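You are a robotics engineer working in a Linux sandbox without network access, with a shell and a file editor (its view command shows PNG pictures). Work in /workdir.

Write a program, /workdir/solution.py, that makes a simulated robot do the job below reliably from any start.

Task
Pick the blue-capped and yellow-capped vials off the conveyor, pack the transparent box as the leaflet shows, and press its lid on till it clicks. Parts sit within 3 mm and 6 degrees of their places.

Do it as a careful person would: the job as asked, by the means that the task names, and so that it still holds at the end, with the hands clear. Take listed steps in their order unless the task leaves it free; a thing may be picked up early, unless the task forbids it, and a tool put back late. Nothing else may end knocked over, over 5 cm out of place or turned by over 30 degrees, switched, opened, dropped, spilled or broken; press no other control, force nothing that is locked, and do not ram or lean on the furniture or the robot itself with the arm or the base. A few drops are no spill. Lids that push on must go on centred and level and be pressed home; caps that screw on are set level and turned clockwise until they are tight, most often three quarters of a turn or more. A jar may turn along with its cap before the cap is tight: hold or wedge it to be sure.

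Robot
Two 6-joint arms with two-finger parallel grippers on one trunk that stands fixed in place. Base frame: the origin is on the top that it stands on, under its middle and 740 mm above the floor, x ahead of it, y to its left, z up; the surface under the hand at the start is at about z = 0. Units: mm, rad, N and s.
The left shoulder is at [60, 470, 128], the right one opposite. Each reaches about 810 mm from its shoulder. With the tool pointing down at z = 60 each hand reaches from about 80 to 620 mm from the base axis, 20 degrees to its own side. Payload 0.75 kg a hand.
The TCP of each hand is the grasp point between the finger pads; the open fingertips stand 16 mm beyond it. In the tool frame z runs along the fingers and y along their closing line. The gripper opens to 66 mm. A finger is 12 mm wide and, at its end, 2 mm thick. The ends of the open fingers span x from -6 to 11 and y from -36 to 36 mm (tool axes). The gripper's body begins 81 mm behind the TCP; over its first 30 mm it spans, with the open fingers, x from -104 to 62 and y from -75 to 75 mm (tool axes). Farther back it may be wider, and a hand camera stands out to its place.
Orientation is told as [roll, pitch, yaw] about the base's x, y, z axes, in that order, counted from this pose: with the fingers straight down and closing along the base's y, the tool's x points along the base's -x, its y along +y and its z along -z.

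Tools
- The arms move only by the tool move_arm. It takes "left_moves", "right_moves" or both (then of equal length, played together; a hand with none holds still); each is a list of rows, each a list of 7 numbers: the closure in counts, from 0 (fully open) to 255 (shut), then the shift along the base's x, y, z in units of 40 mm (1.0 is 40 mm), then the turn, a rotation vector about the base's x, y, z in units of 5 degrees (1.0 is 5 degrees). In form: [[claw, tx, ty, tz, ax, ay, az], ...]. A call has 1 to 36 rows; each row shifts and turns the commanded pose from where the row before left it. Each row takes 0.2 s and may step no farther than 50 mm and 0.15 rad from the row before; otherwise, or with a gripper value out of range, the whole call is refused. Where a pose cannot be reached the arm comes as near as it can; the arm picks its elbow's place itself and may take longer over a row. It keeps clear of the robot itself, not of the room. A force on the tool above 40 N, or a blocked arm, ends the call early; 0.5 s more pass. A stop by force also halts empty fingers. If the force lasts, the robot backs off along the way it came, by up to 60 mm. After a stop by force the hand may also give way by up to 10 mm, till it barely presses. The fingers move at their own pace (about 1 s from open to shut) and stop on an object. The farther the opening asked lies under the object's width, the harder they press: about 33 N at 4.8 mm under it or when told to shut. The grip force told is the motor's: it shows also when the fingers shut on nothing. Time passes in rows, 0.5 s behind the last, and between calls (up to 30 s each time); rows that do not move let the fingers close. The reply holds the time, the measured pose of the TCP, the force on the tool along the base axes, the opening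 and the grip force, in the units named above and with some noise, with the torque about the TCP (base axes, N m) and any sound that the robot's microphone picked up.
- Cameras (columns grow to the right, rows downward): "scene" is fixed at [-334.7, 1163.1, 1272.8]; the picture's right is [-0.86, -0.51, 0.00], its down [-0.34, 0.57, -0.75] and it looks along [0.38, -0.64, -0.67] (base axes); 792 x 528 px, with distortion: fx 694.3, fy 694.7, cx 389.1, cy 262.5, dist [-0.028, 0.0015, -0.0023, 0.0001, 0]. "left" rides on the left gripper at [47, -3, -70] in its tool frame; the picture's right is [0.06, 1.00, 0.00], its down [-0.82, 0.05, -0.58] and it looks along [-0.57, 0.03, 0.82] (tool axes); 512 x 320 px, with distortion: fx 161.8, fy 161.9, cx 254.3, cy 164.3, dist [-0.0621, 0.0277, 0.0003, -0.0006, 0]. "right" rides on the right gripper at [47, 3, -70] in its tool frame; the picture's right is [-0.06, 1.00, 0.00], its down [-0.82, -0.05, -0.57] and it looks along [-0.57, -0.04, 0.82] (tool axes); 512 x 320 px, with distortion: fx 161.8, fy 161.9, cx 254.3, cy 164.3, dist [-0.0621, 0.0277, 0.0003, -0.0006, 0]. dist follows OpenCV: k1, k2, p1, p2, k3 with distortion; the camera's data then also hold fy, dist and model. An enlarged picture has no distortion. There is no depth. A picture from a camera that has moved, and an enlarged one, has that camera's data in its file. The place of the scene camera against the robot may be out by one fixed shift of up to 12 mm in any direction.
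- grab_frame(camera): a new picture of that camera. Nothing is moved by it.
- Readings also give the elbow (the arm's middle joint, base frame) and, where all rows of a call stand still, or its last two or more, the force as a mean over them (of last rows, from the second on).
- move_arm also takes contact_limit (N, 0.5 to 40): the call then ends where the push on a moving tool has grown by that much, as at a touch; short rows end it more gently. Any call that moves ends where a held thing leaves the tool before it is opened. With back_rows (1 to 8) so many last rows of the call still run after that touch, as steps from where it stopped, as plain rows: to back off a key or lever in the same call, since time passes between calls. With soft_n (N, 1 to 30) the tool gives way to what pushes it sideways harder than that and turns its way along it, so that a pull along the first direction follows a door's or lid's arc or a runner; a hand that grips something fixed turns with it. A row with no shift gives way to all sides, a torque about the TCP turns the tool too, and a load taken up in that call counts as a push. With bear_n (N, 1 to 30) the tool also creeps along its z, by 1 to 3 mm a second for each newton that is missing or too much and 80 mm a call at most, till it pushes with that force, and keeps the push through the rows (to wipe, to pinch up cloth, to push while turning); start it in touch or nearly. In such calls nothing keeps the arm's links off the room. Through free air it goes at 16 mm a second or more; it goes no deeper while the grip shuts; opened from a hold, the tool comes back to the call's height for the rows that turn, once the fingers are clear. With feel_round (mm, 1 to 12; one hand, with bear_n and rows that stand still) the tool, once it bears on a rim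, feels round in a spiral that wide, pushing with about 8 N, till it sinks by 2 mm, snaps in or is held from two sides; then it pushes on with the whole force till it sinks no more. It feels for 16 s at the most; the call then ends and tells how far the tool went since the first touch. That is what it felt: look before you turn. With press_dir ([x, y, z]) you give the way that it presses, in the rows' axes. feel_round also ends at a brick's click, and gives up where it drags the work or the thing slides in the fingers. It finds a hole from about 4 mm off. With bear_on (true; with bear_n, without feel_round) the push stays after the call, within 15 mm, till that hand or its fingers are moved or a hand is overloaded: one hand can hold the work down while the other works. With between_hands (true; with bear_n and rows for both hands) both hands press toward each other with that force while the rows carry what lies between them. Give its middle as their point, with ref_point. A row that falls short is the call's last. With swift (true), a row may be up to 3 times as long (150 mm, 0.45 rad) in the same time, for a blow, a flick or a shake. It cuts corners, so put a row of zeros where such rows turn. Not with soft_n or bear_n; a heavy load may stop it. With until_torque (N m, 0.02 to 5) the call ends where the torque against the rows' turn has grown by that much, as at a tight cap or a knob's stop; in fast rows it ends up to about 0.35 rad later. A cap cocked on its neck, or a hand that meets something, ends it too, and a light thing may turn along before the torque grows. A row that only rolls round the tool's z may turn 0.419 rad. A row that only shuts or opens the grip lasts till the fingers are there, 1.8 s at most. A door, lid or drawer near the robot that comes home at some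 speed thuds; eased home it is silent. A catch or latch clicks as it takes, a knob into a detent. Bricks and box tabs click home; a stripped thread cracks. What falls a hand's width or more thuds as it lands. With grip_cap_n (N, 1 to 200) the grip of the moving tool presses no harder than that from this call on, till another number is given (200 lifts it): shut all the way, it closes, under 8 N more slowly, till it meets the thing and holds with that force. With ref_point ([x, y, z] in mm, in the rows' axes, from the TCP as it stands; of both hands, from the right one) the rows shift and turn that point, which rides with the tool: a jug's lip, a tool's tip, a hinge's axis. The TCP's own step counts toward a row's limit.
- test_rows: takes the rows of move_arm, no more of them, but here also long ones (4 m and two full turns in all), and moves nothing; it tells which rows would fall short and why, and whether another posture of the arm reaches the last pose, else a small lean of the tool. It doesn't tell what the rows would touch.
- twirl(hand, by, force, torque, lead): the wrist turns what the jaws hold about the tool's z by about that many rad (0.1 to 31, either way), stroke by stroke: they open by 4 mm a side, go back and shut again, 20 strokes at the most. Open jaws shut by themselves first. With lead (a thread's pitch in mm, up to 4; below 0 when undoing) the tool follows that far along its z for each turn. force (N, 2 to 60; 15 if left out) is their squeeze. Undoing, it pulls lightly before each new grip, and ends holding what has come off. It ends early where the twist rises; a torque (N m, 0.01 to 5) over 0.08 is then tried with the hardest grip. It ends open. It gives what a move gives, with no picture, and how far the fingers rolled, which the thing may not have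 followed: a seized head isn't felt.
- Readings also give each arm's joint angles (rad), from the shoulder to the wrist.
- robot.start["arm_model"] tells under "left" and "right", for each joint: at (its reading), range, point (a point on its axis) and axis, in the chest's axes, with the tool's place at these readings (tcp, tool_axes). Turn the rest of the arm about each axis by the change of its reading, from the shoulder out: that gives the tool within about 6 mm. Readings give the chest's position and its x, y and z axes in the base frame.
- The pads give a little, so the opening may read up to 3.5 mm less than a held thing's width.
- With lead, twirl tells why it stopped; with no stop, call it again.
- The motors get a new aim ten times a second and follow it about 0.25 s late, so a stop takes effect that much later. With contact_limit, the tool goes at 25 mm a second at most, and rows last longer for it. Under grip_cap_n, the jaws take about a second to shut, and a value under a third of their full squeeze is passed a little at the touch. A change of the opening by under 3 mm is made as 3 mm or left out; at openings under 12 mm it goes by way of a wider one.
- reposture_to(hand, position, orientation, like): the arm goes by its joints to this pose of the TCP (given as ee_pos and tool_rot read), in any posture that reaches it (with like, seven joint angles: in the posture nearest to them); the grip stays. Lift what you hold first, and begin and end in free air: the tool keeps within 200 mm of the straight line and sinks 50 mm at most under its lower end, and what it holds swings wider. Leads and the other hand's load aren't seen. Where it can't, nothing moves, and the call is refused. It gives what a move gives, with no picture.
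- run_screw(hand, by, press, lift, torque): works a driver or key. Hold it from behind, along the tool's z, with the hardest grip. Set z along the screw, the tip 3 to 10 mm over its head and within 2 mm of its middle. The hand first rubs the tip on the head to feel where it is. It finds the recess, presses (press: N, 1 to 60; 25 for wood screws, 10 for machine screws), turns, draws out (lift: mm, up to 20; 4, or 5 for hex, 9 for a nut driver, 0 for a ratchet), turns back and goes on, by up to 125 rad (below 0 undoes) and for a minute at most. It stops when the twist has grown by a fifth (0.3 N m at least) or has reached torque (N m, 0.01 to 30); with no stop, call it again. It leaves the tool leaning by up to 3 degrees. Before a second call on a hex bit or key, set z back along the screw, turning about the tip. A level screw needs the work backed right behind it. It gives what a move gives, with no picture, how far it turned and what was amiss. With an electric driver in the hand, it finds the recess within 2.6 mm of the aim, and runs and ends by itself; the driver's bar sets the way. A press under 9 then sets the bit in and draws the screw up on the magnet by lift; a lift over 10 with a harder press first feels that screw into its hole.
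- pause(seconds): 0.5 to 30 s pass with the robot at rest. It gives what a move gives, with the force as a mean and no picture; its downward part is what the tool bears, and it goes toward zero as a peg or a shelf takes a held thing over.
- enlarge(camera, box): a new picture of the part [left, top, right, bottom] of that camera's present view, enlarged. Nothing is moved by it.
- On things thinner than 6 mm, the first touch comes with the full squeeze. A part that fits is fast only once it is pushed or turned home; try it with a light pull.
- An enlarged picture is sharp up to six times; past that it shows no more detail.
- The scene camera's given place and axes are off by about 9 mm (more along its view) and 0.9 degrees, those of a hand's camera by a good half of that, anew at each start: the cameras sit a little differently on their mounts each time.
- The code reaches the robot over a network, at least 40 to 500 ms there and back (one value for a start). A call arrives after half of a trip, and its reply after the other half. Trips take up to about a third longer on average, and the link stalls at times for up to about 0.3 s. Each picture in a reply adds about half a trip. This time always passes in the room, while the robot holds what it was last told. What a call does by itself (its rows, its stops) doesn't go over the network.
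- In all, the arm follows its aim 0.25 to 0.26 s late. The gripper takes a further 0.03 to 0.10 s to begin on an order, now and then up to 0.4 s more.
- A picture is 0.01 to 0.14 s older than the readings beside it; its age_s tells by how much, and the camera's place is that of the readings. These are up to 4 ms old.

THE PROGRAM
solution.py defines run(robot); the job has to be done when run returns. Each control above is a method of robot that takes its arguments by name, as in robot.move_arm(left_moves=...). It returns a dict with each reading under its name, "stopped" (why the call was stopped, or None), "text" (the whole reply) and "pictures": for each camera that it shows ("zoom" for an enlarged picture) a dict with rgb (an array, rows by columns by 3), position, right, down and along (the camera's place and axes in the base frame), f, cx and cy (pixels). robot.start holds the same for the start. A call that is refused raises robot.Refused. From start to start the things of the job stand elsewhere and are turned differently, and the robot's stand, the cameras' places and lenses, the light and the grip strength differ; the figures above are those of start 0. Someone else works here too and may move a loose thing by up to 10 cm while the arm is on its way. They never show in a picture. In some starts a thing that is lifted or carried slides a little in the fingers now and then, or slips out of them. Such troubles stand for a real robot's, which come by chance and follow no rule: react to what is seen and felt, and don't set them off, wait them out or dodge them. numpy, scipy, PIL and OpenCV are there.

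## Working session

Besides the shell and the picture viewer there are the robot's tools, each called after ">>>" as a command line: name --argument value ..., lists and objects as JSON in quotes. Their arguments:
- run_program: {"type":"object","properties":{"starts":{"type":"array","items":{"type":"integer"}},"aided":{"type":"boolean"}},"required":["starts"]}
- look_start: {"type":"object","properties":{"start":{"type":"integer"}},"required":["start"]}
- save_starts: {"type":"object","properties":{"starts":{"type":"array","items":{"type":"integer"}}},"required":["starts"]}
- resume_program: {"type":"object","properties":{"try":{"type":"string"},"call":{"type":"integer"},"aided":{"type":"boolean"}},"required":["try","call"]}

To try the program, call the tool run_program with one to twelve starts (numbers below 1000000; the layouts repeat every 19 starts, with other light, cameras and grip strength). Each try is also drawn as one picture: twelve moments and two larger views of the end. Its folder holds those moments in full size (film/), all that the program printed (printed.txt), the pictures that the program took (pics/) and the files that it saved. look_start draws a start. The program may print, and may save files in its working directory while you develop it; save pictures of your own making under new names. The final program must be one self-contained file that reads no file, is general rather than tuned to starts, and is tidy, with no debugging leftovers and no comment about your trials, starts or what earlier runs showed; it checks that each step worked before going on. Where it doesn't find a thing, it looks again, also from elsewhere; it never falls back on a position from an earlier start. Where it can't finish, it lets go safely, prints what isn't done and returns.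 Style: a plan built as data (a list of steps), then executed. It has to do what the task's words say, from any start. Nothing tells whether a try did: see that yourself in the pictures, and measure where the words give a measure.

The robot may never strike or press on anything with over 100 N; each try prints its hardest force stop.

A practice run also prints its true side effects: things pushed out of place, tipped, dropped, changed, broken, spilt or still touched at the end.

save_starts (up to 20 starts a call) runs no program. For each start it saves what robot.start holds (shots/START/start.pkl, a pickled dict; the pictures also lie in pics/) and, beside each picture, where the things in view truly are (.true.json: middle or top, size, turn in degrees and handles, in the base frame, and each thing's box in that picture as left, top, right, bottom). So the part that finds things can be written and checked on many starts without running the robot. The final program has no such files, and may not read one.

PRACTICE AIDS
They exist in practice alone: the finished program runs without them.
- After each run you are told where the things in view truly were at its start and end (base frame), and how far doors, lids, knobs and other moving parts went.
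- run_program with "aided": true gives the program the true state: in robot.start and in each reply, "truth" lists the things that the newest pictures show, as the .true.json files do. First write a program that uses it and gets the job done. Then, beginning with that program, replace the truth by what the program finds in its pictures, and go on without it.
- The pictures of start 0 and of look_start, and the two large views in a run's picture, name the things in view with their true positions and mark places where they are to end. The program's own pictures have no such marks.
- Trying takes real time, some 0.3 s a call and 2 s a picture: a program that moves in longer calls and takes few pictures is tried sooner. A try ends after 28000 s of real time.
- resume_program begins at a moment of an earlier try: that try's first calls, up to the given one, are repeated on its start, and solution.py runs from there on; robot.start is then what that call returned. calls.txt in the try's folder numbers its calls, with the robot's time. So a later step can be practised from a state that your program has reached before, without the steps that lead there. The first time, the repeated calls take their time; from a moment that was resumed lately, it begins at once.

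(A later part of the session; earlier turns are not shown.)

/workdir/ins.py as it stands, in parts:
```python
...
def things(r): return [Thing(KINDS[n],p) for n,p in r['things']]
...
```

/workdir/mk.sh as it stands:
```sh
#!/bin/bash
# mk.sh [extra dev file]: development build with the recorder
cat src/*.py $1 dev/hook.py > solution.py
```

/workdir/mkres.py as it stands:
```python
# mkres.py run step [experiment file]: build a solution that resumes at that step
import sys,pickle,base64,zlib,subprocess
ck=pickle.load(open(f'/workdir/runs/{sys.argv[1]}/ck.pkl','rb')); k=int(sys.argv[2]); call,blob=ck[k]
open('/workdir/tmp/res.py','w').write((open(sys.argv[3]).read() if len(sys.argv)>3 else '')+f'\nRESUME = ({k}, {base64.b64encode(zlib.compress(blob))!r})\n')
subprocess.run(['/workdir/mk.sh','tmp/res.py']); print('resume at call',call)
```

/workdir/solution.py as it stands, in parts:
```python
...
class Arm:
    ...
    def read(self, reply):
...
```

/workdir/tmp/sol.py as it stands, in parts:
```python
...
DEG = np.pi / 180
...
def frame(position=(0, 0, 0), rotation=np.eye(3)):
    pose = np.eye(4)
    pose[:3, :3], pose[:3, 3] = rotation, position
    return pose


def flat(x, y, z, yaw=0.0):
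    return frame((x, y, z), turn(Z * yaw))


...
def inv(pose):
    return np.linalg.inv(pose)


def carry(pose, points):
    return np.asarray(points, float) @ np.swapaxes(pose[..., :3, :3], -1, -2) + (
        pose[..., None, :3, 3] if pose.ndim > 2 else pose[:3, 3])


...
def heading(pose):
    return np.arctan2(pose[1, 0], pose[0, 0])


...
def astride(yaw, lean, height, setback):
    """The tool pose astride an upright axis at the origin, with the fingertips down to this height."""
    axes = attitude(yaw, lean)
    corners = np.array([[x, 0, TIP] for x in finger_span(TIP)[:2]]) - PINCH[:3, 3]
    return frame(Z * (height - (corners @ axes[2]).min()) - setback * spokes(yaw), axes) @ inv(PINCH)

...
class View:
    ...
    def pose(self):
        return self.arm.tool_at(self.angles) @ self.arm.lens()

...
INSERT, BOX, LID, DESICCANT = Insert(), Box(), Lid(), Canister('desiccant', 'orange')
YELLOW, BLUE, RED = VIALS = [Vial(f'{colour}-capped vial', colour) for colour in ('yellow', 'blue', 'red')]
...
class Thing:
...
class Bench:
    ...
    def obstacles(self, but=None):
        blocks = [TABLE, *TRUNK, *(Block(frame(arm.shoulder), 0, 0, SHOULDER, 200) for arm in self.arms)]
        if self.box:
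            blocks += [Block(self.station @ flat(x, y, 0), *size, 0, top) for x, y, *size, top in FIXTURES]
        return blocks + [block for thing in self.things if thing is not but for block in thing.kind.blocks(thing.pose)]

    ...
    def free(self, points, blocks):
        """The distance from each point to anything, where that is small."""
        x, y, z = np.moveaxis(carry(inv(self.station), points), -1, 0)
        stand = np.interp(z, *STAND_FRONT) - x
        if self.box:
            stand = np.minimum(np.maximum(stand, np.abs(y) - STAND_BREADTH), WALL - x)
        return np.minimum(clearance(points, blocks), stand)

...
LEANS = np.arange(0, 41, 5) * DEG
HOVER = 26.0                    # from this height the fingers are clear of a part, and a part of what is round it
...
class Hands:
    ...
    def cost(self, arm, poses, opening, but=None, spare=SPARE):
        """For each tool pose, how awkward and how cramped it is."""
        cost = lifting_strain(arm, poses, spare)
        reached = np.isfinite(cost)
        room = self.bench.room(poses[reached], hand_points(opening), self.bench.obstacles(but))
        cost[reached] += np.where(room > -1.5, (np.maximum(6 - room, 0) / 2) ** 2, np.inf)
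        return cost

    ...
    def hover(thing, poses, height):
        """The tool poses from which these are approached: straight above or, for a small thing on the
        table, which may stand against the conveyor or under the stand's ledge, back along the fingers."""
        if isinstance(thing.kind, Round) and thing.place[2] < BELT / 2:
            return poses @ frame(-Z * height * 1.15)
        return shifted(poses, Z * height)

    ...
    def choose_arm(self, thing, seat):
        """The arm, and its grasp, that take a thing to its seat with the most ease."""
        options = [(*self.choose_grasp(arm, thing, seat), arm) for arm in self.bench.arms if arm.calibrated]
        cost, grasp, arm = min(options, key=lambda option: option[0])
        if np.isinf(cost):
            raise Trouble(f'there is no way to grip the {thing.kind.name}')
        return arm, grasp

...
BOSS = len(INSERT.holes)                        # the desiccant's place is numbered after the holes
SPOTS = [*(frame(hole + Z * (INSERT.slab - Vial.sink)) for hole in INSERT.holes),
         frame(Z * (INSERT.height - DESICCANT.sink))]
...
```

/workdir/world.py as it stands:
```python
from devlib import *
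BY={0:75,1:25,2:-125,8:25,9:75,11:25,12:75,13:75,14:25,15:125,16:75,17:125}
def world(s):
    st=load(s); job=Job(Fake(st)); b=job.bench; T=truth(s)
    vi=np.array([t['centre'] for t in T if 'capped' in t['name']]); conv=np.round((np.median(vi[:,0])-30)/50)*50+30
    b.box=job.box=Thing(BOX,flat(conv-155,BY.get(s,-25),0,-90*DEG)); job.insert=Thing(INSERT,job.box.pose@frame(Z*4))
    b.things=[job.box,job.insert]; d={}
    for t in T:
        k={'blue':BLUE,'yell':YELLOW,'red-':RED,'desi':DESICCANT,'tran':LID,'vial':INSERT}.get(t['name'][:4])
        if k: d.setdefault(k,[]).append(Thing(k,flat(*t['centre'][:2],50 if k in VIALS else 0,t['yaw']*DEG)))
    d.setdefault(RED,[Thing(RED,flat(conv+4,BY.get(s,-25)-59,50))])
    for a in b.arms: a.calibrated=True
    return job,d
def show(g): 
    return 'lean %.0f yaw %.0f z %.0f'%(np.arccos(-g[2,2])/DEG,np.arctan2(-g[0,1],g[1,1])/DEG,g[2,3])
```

```bash
cd /workdir && grep -h "grasp .* lid" runs/0[234]*/log.txt | awk '{print}' | sed 's/.*grasp//' | sort -t't' -k4 | awk '{ if ($0 ~ /cost [4-9]\.|cost [0-9][0-9]/) print }' | head -40; cat > tmp/x3.py <<'EOF'
import sys; sys.path.insert(0,'/workdir')
from world import *
for s,place,dyaw in ((15,None,0),(17,None,0),(15,(192,-207),0),(15,(192,-207),0.25),(15,(192,-207),-0.25)):
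    job,d=world(s); b=job.bench; H=job.hands; t=d[LID][0]
    if place: t=Thing(LID,flat(*place,0,heading(t.pose)+dyaw))
    b.things+= [t]+d[RED]
    seat=b.box.pose@frame(Z*56); kind=LID
    print(s,t.place,heading(t.pose)/DEG)
    for arm in b.arms:
        grasps=np.array([[[astride(yaw, lean, *grip) for yaw in kind.yaws] for lean in LEANS] for grip in kind.grips])
        poses,opening=t.pose@grasps,kind.width+kind.margin
        print(' ',arm.side,'taking',np.max([H.cost(arm,H.hover(t,poses,h),opening,t) for h in (0,HOVER)],0)[0].T.round(1).tolist())
        print(' ',arm.side,'seating',H.cost(arm,seat@grasps,kind.width+5,t)[0].T.round(1).tolist())
EOF
python tmp/x3.py
```

```text
 right lid [ 112.08 -289.32    0.  ] -> [266.92  76.59  55.  ] cost 9.4 lean 25 z 32.5
 right lid [ 113.13 -289.16    0.  ] -> [266.96  77.35  56.  ] cost 6.8 lean 30 z 32.6
 right lid [ 113.27 -289.16    0.  ] -> [266.81  77.05  56.  ] cost 9.5 lean 25 z 32.5
 right lid [ 113.41 -289.18    0.  ] -> [267.34  77.15  56.  ] cost 9.5 lean 25 z 32.5
 right lid [ 113.46 -288.66    0.  ] -> [267.28  77.45  56.  ] cost 9.5 lean 25 z 32.5
 right lid [ 140.99 -195.22    0.  ] -> [276.76 126.33  55.  ] cost 9.0 lean 35 z 32.6
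 right lid [ 141.63 -195.81    0.  ] -> [277.37 125.67  56.  ] cost 9.0 lean 35 z 32.6
 right lid [ 141.72 -195.56    0.  ] -> [277.59 126.21  56.  ] cost 9.1 lean 35 z 32.6
 right lid [ 141.96 -195.32    0.  ] -> [277.15 125.91  56.  ] cost 4.6 lean 35 z 32.6
 right lid [ 153.42 -262.25    0.  ] -> [273.12 123.57  56.  ] cost 9.7 lean 35 z 32.6
 right lid [ 153.74 -262.03    0.  ] -> [273.98 123.66  56.  ] cost 9.8 lean 35 z 32.6
 right lid [ 154.02 -262.23    0.  ] -> [274.07 123.52  56.  ] cost 9.8 lean 35 z 32.6
 right lid [ 154.19 -261.67    0.  ] -> [274.81 124.16  56.  ] cost 5.4 lean 35 z 32.6
 right lid [ 154.36 -261.63    0.  ] -> [274.61 123.51  56.  ] cost 5.3 lean 35 z 32.6
 right lid [ 155.33 -261.82    0.  ] -> [274.8  123.76  56.  ] cost 5.4 lean 35 z 32.6
 right lid [ 164.26 -269.62    0.  ] -> [273.    74.59  56.  ] cost 6.3 lean 25 z 32.5
 right lid [ 168.26 -247.99    0.  ] -> [274.65  74.03  56.  ] cost 4.9 lean 25 z 32.5
 right lid [ 168.8  -247.22    0.  ] -> [275.05  73.91  56.  ] cost 4.5 lean 25 z 32.5
 right lid [ 169.3  -246.96    0.  ] -> [274.72  74.08  56.  ] cost 7.2 lean 25 z 32.5
 right lid [ 169.31 -246.73    0.  ] -> [274.64  73.68  56.  ] cost 4.4 lean 25 z 32.5
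 right lid [ 169.41 -246.74    0.  ] -> [274.65  74.03  56.  ] cost 4.5 lean 25 z 32.5
 right lid [ 169.52 -247.36    0.  ] -> [275.17  73.63  56.  ] cost 7.2 lean 25 z 32.5
 right lid [ 169.59 -247.06    0.  ] -> [274.58  73.49  56.  ] cost 4.4 lean 25 z 32.5
 right lid [ 202.43 -254.13    0.  ] -> [271.24  74.99  56.  ] cost 5.2 lean 25 z 32.5
 right lid [ 202.71 -253.62    0.  ] -> [271.14  74.88  56.  ] cost 5.2 lean 25 z 32.5
 right lid [ 202.79 -254.2     0.  ] -> [271.7   74.61  56.  ] cost 5.2 lean 25 z 32.5
 right lid [ 227.22 -259.      0.  ] -> [274.53  74.22  56.  ] cost 4.0 lean 25 z 32.5
 right lid [ 261.51 -426.33    0.  ] -> [278.14 -26.12  56.  ] cost 8.0 lean 25 z 32.5
 right lid [ 265.31 -426.95    0.  ] -> [278.14 -26.12  56.  ] cost 4.3 lean 10 z 31.4
 right lid [ 266.68 -425.33    0.  ] -> [278.14 -26.12  56.  ] cost 6.3 lean 20 z 32.3
 right lid [ 267.26 -428.47    0.  ] -> [277.81 -25.64  56.  ] cost 4.3 lean 10 z 31.4
15 [ 136. -196.    0.] -131.0
  left taking [[inf, inf, inf, inf, inf, inf, inf, inf, inf], [inf, inf, inf, inf, inf, inf, inf, inf, inf]]
  left seating [[0.2, 0.3, 0.3, 0.4, 0.5, 0.6, 0.8, 1.1, 1.5], [5.4, 5.5, 5.6, 5.7, 5.8, 5.9, 6.0, inf, inf]]
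  right taking [[5.9, 6.1, 6.2, inf, inf, inf, inf, inf, inf], [0.2, 0.2, 0.3, 0.4, 0.5, 0.8, 1.1, 1.7, 2.4]]
  right seating [[inf, inf, inf, inf, inf, inf, inf, inf, inf], [inf, inf, inf, inf, inf, inf, inf, 1.7, 0.6]]
17 [ 156. -262.    0.] -69.0
  left taking [[inf, inf, inf, inf, inf, inf, inf, inf, inf], [inf, inf, inf, inf, inf, inf, inf, inf, inf]]
  left seating [[0.2, 0.3, 0.3, 0.4, 0.5, 0.6, 0.8, 1.1, 1.5], [5.4, 5.5, 5.6, 5.7, 5.8, 5.9, 6.0, inf, inf]]
  right taking [[4.4, 4.8, 5.1, 5.3, 5.5, 5.7, 5.9, 6.0, 6.1], [0.5, 0.7, 0.8, 1.1, 1.4, 1.8, 2.3, 2.8, 3.3]]
  right seating [[inf, inf, inf, inf, inf, inf, inf, inf, inf], [inf, inf, inf, inf, inf, inf, inf, 1.7, 0.6]]
15 [ 192. -207.    0.] -131.0
  left taking [[inf, inf, inf, inf, inf, inf, inf, inf, inf], [inf, inf, inf, inf, inf, inf, inf, inf, inf]]
  left seating [[0.2, 0.3, 0.3, 0.4, 0.5, 0.6, 0.8, 1.1, 1.5], [5.4, 5.5, 5.6, 5.7, 5.8, 5.9, 6.0, inf, inf]]
  right taking [[inf, inf, inf, inf, inf, inf, inf, inf, inf], [0.0, 0.1, 0.1, 0.1, 0.2, 0.3, 0.5, 1.1, 2.0]]
  right seating [[inf, inf, inf, inf, inf, inf, inf, inf, inf], [inf, inf, inf, inf, inf, inf, inf, 1.7, 0.6]]
15 [ 192. -207.    0.] -116.6760551217294
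  left taking [[inf, inf, inf, inf, inf, inf, inf, inf, inf], [inf, inf, inf, inf, inf, inf, inf, inf, inf]]
  left seating [[0.2, 0.3, 0.3, 0.4, 0.5, 0.6, 0.8, 1.1, 1.5], [5.4, 5.5, 5.6, 5.7, 5.8, 5.9, 6.0, inf, inf]]
  right taking [[inf, inf, inf, inf, inf, inf, inf, inf, inf], [0.0, 0.0, 0.0, 0.0, 0.0, 0.0, inf, inf, inf]]
  right seating [[inf, inf, inf, inf, inf, inf, inf, inf, inf], [inf, inf, inf, inf, inf, inf, inf, 1.7, 0.6]]
15 [ 192. -207.    0.] -145.32394487827057
  left taking [[inf, inf, inf, inf, inf, inf, inf, inf, inf], [inf, inf, inf, inf, inf, inf, inf, inf, inf]]
  left seating [[0.2, 0.3, 0.3, 0.4, 0.5, 0.6, 0.8, 1.1, 1.5], [5.4, 5.5, 5.6, 5.7, 5.8, 5.9, 6.0, inf, inf]]
  right taking [[5.6, 5.9, 6.0, 6.2, 6.3, inf, inf, inf, inf], [0.2, 0.3, 0.3, 0.4, 0.6, 0.9, 1.3, 1.8, 2.5]]
  right seating [[inf, inf, inf, inf, inf, inf, inf, inf, inf], [inf, inf, inf, inf, inf, inf, inf, 1.7, 0.6]]
```

```bash
cd /workdir && cat > tmp/x4.py <<'EOF'
import sys; sys.path.insert(0,'/workdir')
from world import *
from multiprocessing import Pool
for s in range(19):
    job,d=world(s); b=job.bench
    print(s,'box',b.box.place[:2],'des rel',carry(inv(b.station),d[DESICCANT][0].place)[:2].round(),'abs',d[DESICCANT][0].place[:2],'lid',d[LID][0].place[:2],round(heading(d[LID][0].pose)/DEG),'ins',d[INSERT][0].place[:2])
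def cell(a):
    s,x,y=a
    job,d=WORLD[s]; b=job.bench; H=job.hands; kind=DESICCANT
    t=Thing(kind,flat(x,y,0)); seat=job.insert.pose@SPOTS[BOSS]
    if b.free(carry(t.pose,kind.hull+Z*5),b.obstacles()[1:]).min()<1: return '#'
    try: H.choose_arm(t,seat); return '.'
    except Trouble: pass
    grasps=np.array([[[astride(yaw, lean, *grip) for yaw in kind.yaws] for lean in LEANS] for grip in kind.grips]); poses=t.pose@grasps
    ok=any(np.isfinite(np.max([H.cost(arm,H.hover(t,poses,h),kind.width+kind.margin,t) for h in (0,HOVER)],0)).any() for arm in b.arms)
    return 'r' if ok else 'X'
WORLD={}
for s in (15,12,2,6):
    job,d=WORLD[s]=world(s)
    for n in range(12): job.bench.things.append(Thing(BLUE,job.insert.pose@SPOTS[n]))
    job.bench.things+=d[RED]
with Pool(2) as p:
  for s in WORLD:
    bx=WORLD[s][0].bench.box.place; print('layout',s,bx); ys=np.arange(560,-561,-40)
    for rx in (280,270,260,250,240,230,220,212,206,201,109,104,98,90):
        print('%4d'%rx,''.join(p.map(cell,[(s,bx[0]+rx,y) for y in ys])))
EOF
time OMP_NUM_THREADS=1 python tmp/x4.py
```

```text
0 box [275.  75.] des rel [-150. -178.] abs [ 125. -103.] lid [ 229. -258.] -143 ins [243. 385.]
1 box [275.  25.] des rel [229.  -8.] abs [504.  17.] lid [ 279. -317.] -162 ins [260. 364.]
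2 box [ 275. -125.] des rel [ 210. -290.] abs [ 485. -415.] lid [ 254. -430.] -28 ins [168. 186.]
3 box [275. -25.] des rel [268. -88.] abs [ 543. -113.] lid [ 260. -489.] 63 ins [214. 239.]
4 box [275. -25.] des rel [-126.   40.] abs [149.  15.] lid [ 257. -308.] 10 ins [198. 255.]
5 box [275. -25.] des rel [-160.  -35.] abs [115. -60.] lid [ 258. -425.] -97 ins [161. 272.]
6 box [175. -25.] des rel [ 257. -110.] abs [ 432. -135.] lid [ 104. -279.] -3 ins [ 68. 266.]
7 box [175. -25.] des rel [ 239. -329.] abs [ 414. -354.] lid [ 205. -272.] 9 ins [161. 274.]
8 box [225.  25.] des rel [-110.  -94.] abs [115. -69.] lid [ 106. -274.] -25 ins [159. 291.]
9 box [275.  75.] des rel [-136.   17.] abs [139.  92.] lid [ 166. -270.] -55 ins [182. 309.]
10 box [175. -25.] des rel [  89. -154.] abs [ 264. -179.] lid [  92. -272.] -166 ins [130. 285.]
11 box [275.  25.] des rel [104.   7.] abs [379.  32.] lid [ 143. -256.] -48 ins [195. 297.]
12 box [275.  75.] des rel [ 247. -111.] abs [522. -36.] lid [ 206. -254.] -166 ins [274. 366.]
13 box [275.  75.] des rel [237. -62.] abs [512.  13.] lid [ 120. -290.] -152 ins [249. 356.]
14 box [225.  25.] des rel [ 200. -240.] abs [ 425. -215.] lid [ 147. -254.] -93 ins [ 41. 278.]
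15 box [275. 125.] des rel [-182.   23.] abs [ 93. 148.] lid [ 136. -196.] -131 ins [221. 542.]
16 box [275.  75.] des rel [  -4. -169.] abs [271. -94.] lid [ 171. -246.] 149 ins [292. 389.]
17 box [275. 125.] des rel [-213.   13.] abs [ 62. 138.] lid [ 156. -262.] -69 ins [243. 459.]
18 box [275. -25.] des rel [  22. -161.] abs [ 297. -186.] lid [ 267. -340.] 151 ins [127. 235.]
layout 15 [275. 125.   0.]
 280 #.....XXXXXXXXXXX............
 270 #...........XXXX.............
 260 #............XX..............
 250 #............................
 240 #............................
 230 #............................
 220 #.............X..............
 212 #............XXX.............
 206 #...........XXXXXrr..........
 201 #..........XXXXXXXrrr........
 109 .............................
 104 .............................
  98 .............................
  90 .............................
layout 12 [275.  75.   0.]
 280 .#.....XXXXXXXXXXX...........
 270 .#...........XXX.............
 260 .#............X..............
 250 .#...........................
 240 .#...........................
 230 .#...........................
 220 .#............XX.............
 212 .#...........XXX.............
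 206 .#..........XXXXXrr..........
 201 .#X......X.XXXXXXXrr.........
 109 .............................
 104 .............................
  98 .............................
  90 .............................
layout 2 [ 275. -125.    0.]
 280 ......#.....XXXXXXXXXXX......
 270 ......#......XXX.............
 260 ......#.......X..............
 250 ......#......................
 240 ......#......................
 230 ......#......................
 220 ......#.......X..............
 212 ......#......XX..............
 206 ......#r..rrXXXXX............
 201 ......#XrrrXXXXXXX...........
 109 .............................
 104 .............................
  98 .............................
  90 .............................
layout 6 [175. -25.   0.]
 280 ...##.....XXXXXXXXXXX........
 270 ...##........................
 260 ...##........................
 250 ...##........................
 240 ...##........................
 230 ...##........................
 220 ...##........................
 212 ...##........................
 206 ...##.........X..............
 201 ...##......#..X...#......#...
 109 ....#......#......#......#...
 104 .............................
  98 .............................
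  90 .............................
real	9m1.838s
user	16m31.931s
sys	0m0.268s
```

```bash
cd /workdir && time OMP_NUM_THREADS=1 python kin.py v 30 2>&1 | cut -c1-220; ./mk.sh; cp -r src old/src_042
```

```text
2 v 2006 [433. 250.] rel [158. 375.] ok 1 ['there is no way to grip the blue-capped vial']
2 v 2016 [424. 216.] rel [149. 341.] ok 2 ['there is no way to grip the blue-capped vial']
2 v 2025 [440.  90.] rel [165. 215.] FAIL 4 ['there is no way to grip the blue-capped vial']
15 v 15005 [ 434. -249.] rel [ 159. -374.] ok 1 ['there is no way to grip the blue-capped vial']
17 v 17004 [ 428. -170.] rel [ 153. -295.] ok 1 ['there is no way to grip the blue-capped vial']
17 v 17014 [ 436. -218.] rel [ 161. -343.] ok 1 ['there is no way to grip the blue-capped vial']
17 v 17022 [426. -90.] rel [ 151. -215.] ok 1 ['there is no way to grip the blue-capped vial']
17 v 17029 [ 427. -152.] rel [ 152. -277.] ok 1 ['there is no way to grip the blue-capped vial']
570 cases 1 failed 8 troubled
real	7m44.741s
user	14m57.914s
sys	0m4.158s
```

```bash
cd /workdir && python mkres.py 041_start570 16
```

```text
resume at call 380
```

>>> resume_program --try "041_start570" --call 380

```text
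start 570: the program ran to its end; ended at 748 s after 71 calls; force stops 0; side effects: none; picture: runs/042_start570/film.png
truly, at the start (base frame, mm): vial insert middle [243.0, 385.0, 19.0], turned 99.0 degrees; blue-capped sample vial middle [439.0, 426.0, 74.0], turned -99.0 degrees; blue-capped sample vial middle [428.0, 365.0, 74.0], turned -101.0 degrees; yellow-capped solvent vial middle [426.0, 315.0, 74.0], turned -135.0 degrees; blue-capped sample vial middle [432.0, 252.0, 74.0], turned -117.0 degrees; blue-capped sample vial middle [435.0, 195.0, 74.0], turned -50.0 degrees; yellow-capped solvent vial middle [429.0, 133.0, 74.0], turned -91.0 degrees; blue-capped sample vial middle [426.0, 74.0, 74.0], turned -84.0 degrees; blue-capped sample vial middle [434.0, -46.0, 74.0], turned -117.0 degrees; yellow-capped solvent vial middle [434.0, -107.0, 74.0], turned -138.0 degrees; blue-capped sample vial middle [437.0, -333.0, 74.0], turned 63.0 degrees; yellow-capped solvent vial middle [428.0, -287.0, 74.0], turned -125.0 degrees; desiccant canister middle [125.0, -103.0, 16.0], turned 106.0 degrees; transparent lid middle [229.0, -258.0, 16.0], turned -143.0 degrees; red-capped sample vial middle [434.0, 16.0, 74.0], turned -134.0 degrees; large transparent box middle [275.0, 75.0, 31.0], turned -90.0 degrees
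truly, at the end (base frame, mm): vial insert middle [274.0, 75.0, 23.0], turned 90.0 degrees; blue-capped sample vial middle [314.0, 30.0, 31.0], turned -131.0 degrees; blue-capped sample vial middle [314.0, 161.0, 31.0], turned -86.0 degrees; yellow-capped solvent vial middle [273.0, 121.0, 31.0], turned -164.0 degrees; blue-capped sample vial middle [314.0, 120.0, 31.0], turned -114.0 degrees; blue-capped sample vial middle [232.0, 120.0, 31.0], turned -20.0 degrees; yellow-capped solvent vial middle [274.0, 160.0, 31.0], turned -136.0 degrees; blue-capped sample vial middle [233.0, 161.0, 31.0], turned -140.0 degrees; blue-capped sample vial middle [314.0, -12.0, 31.0], turned -178.0 degrees; yellow-capped solvent vial middle [273.0, 31.0, 31.0], turned -123.0 degrees; blue-capped sample vial middle [232.0, -12.0, 31.0], turned 138.0 degrees; blue-capped sample vial middle [232.0, 30.0, 31.0], turned -139.0 degrees; yellow-capped solvent vial middle [274.0, -11.0, 31.0], turned -65.0 degrees; desiccant canister middle [273.0, 75.0, 38.0], turned 136.0 degrees; transparent lid middle [274.0, 74.0, 72.0], turned -90.0 degrees
real 102 s, cpu 6 s, calls 71, pictures 18
```

```bash
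cd /workdir && ./mk.sh && python -c "import ast;ast.parse(open('solution.py').read())"
```

```text
(no output)
```

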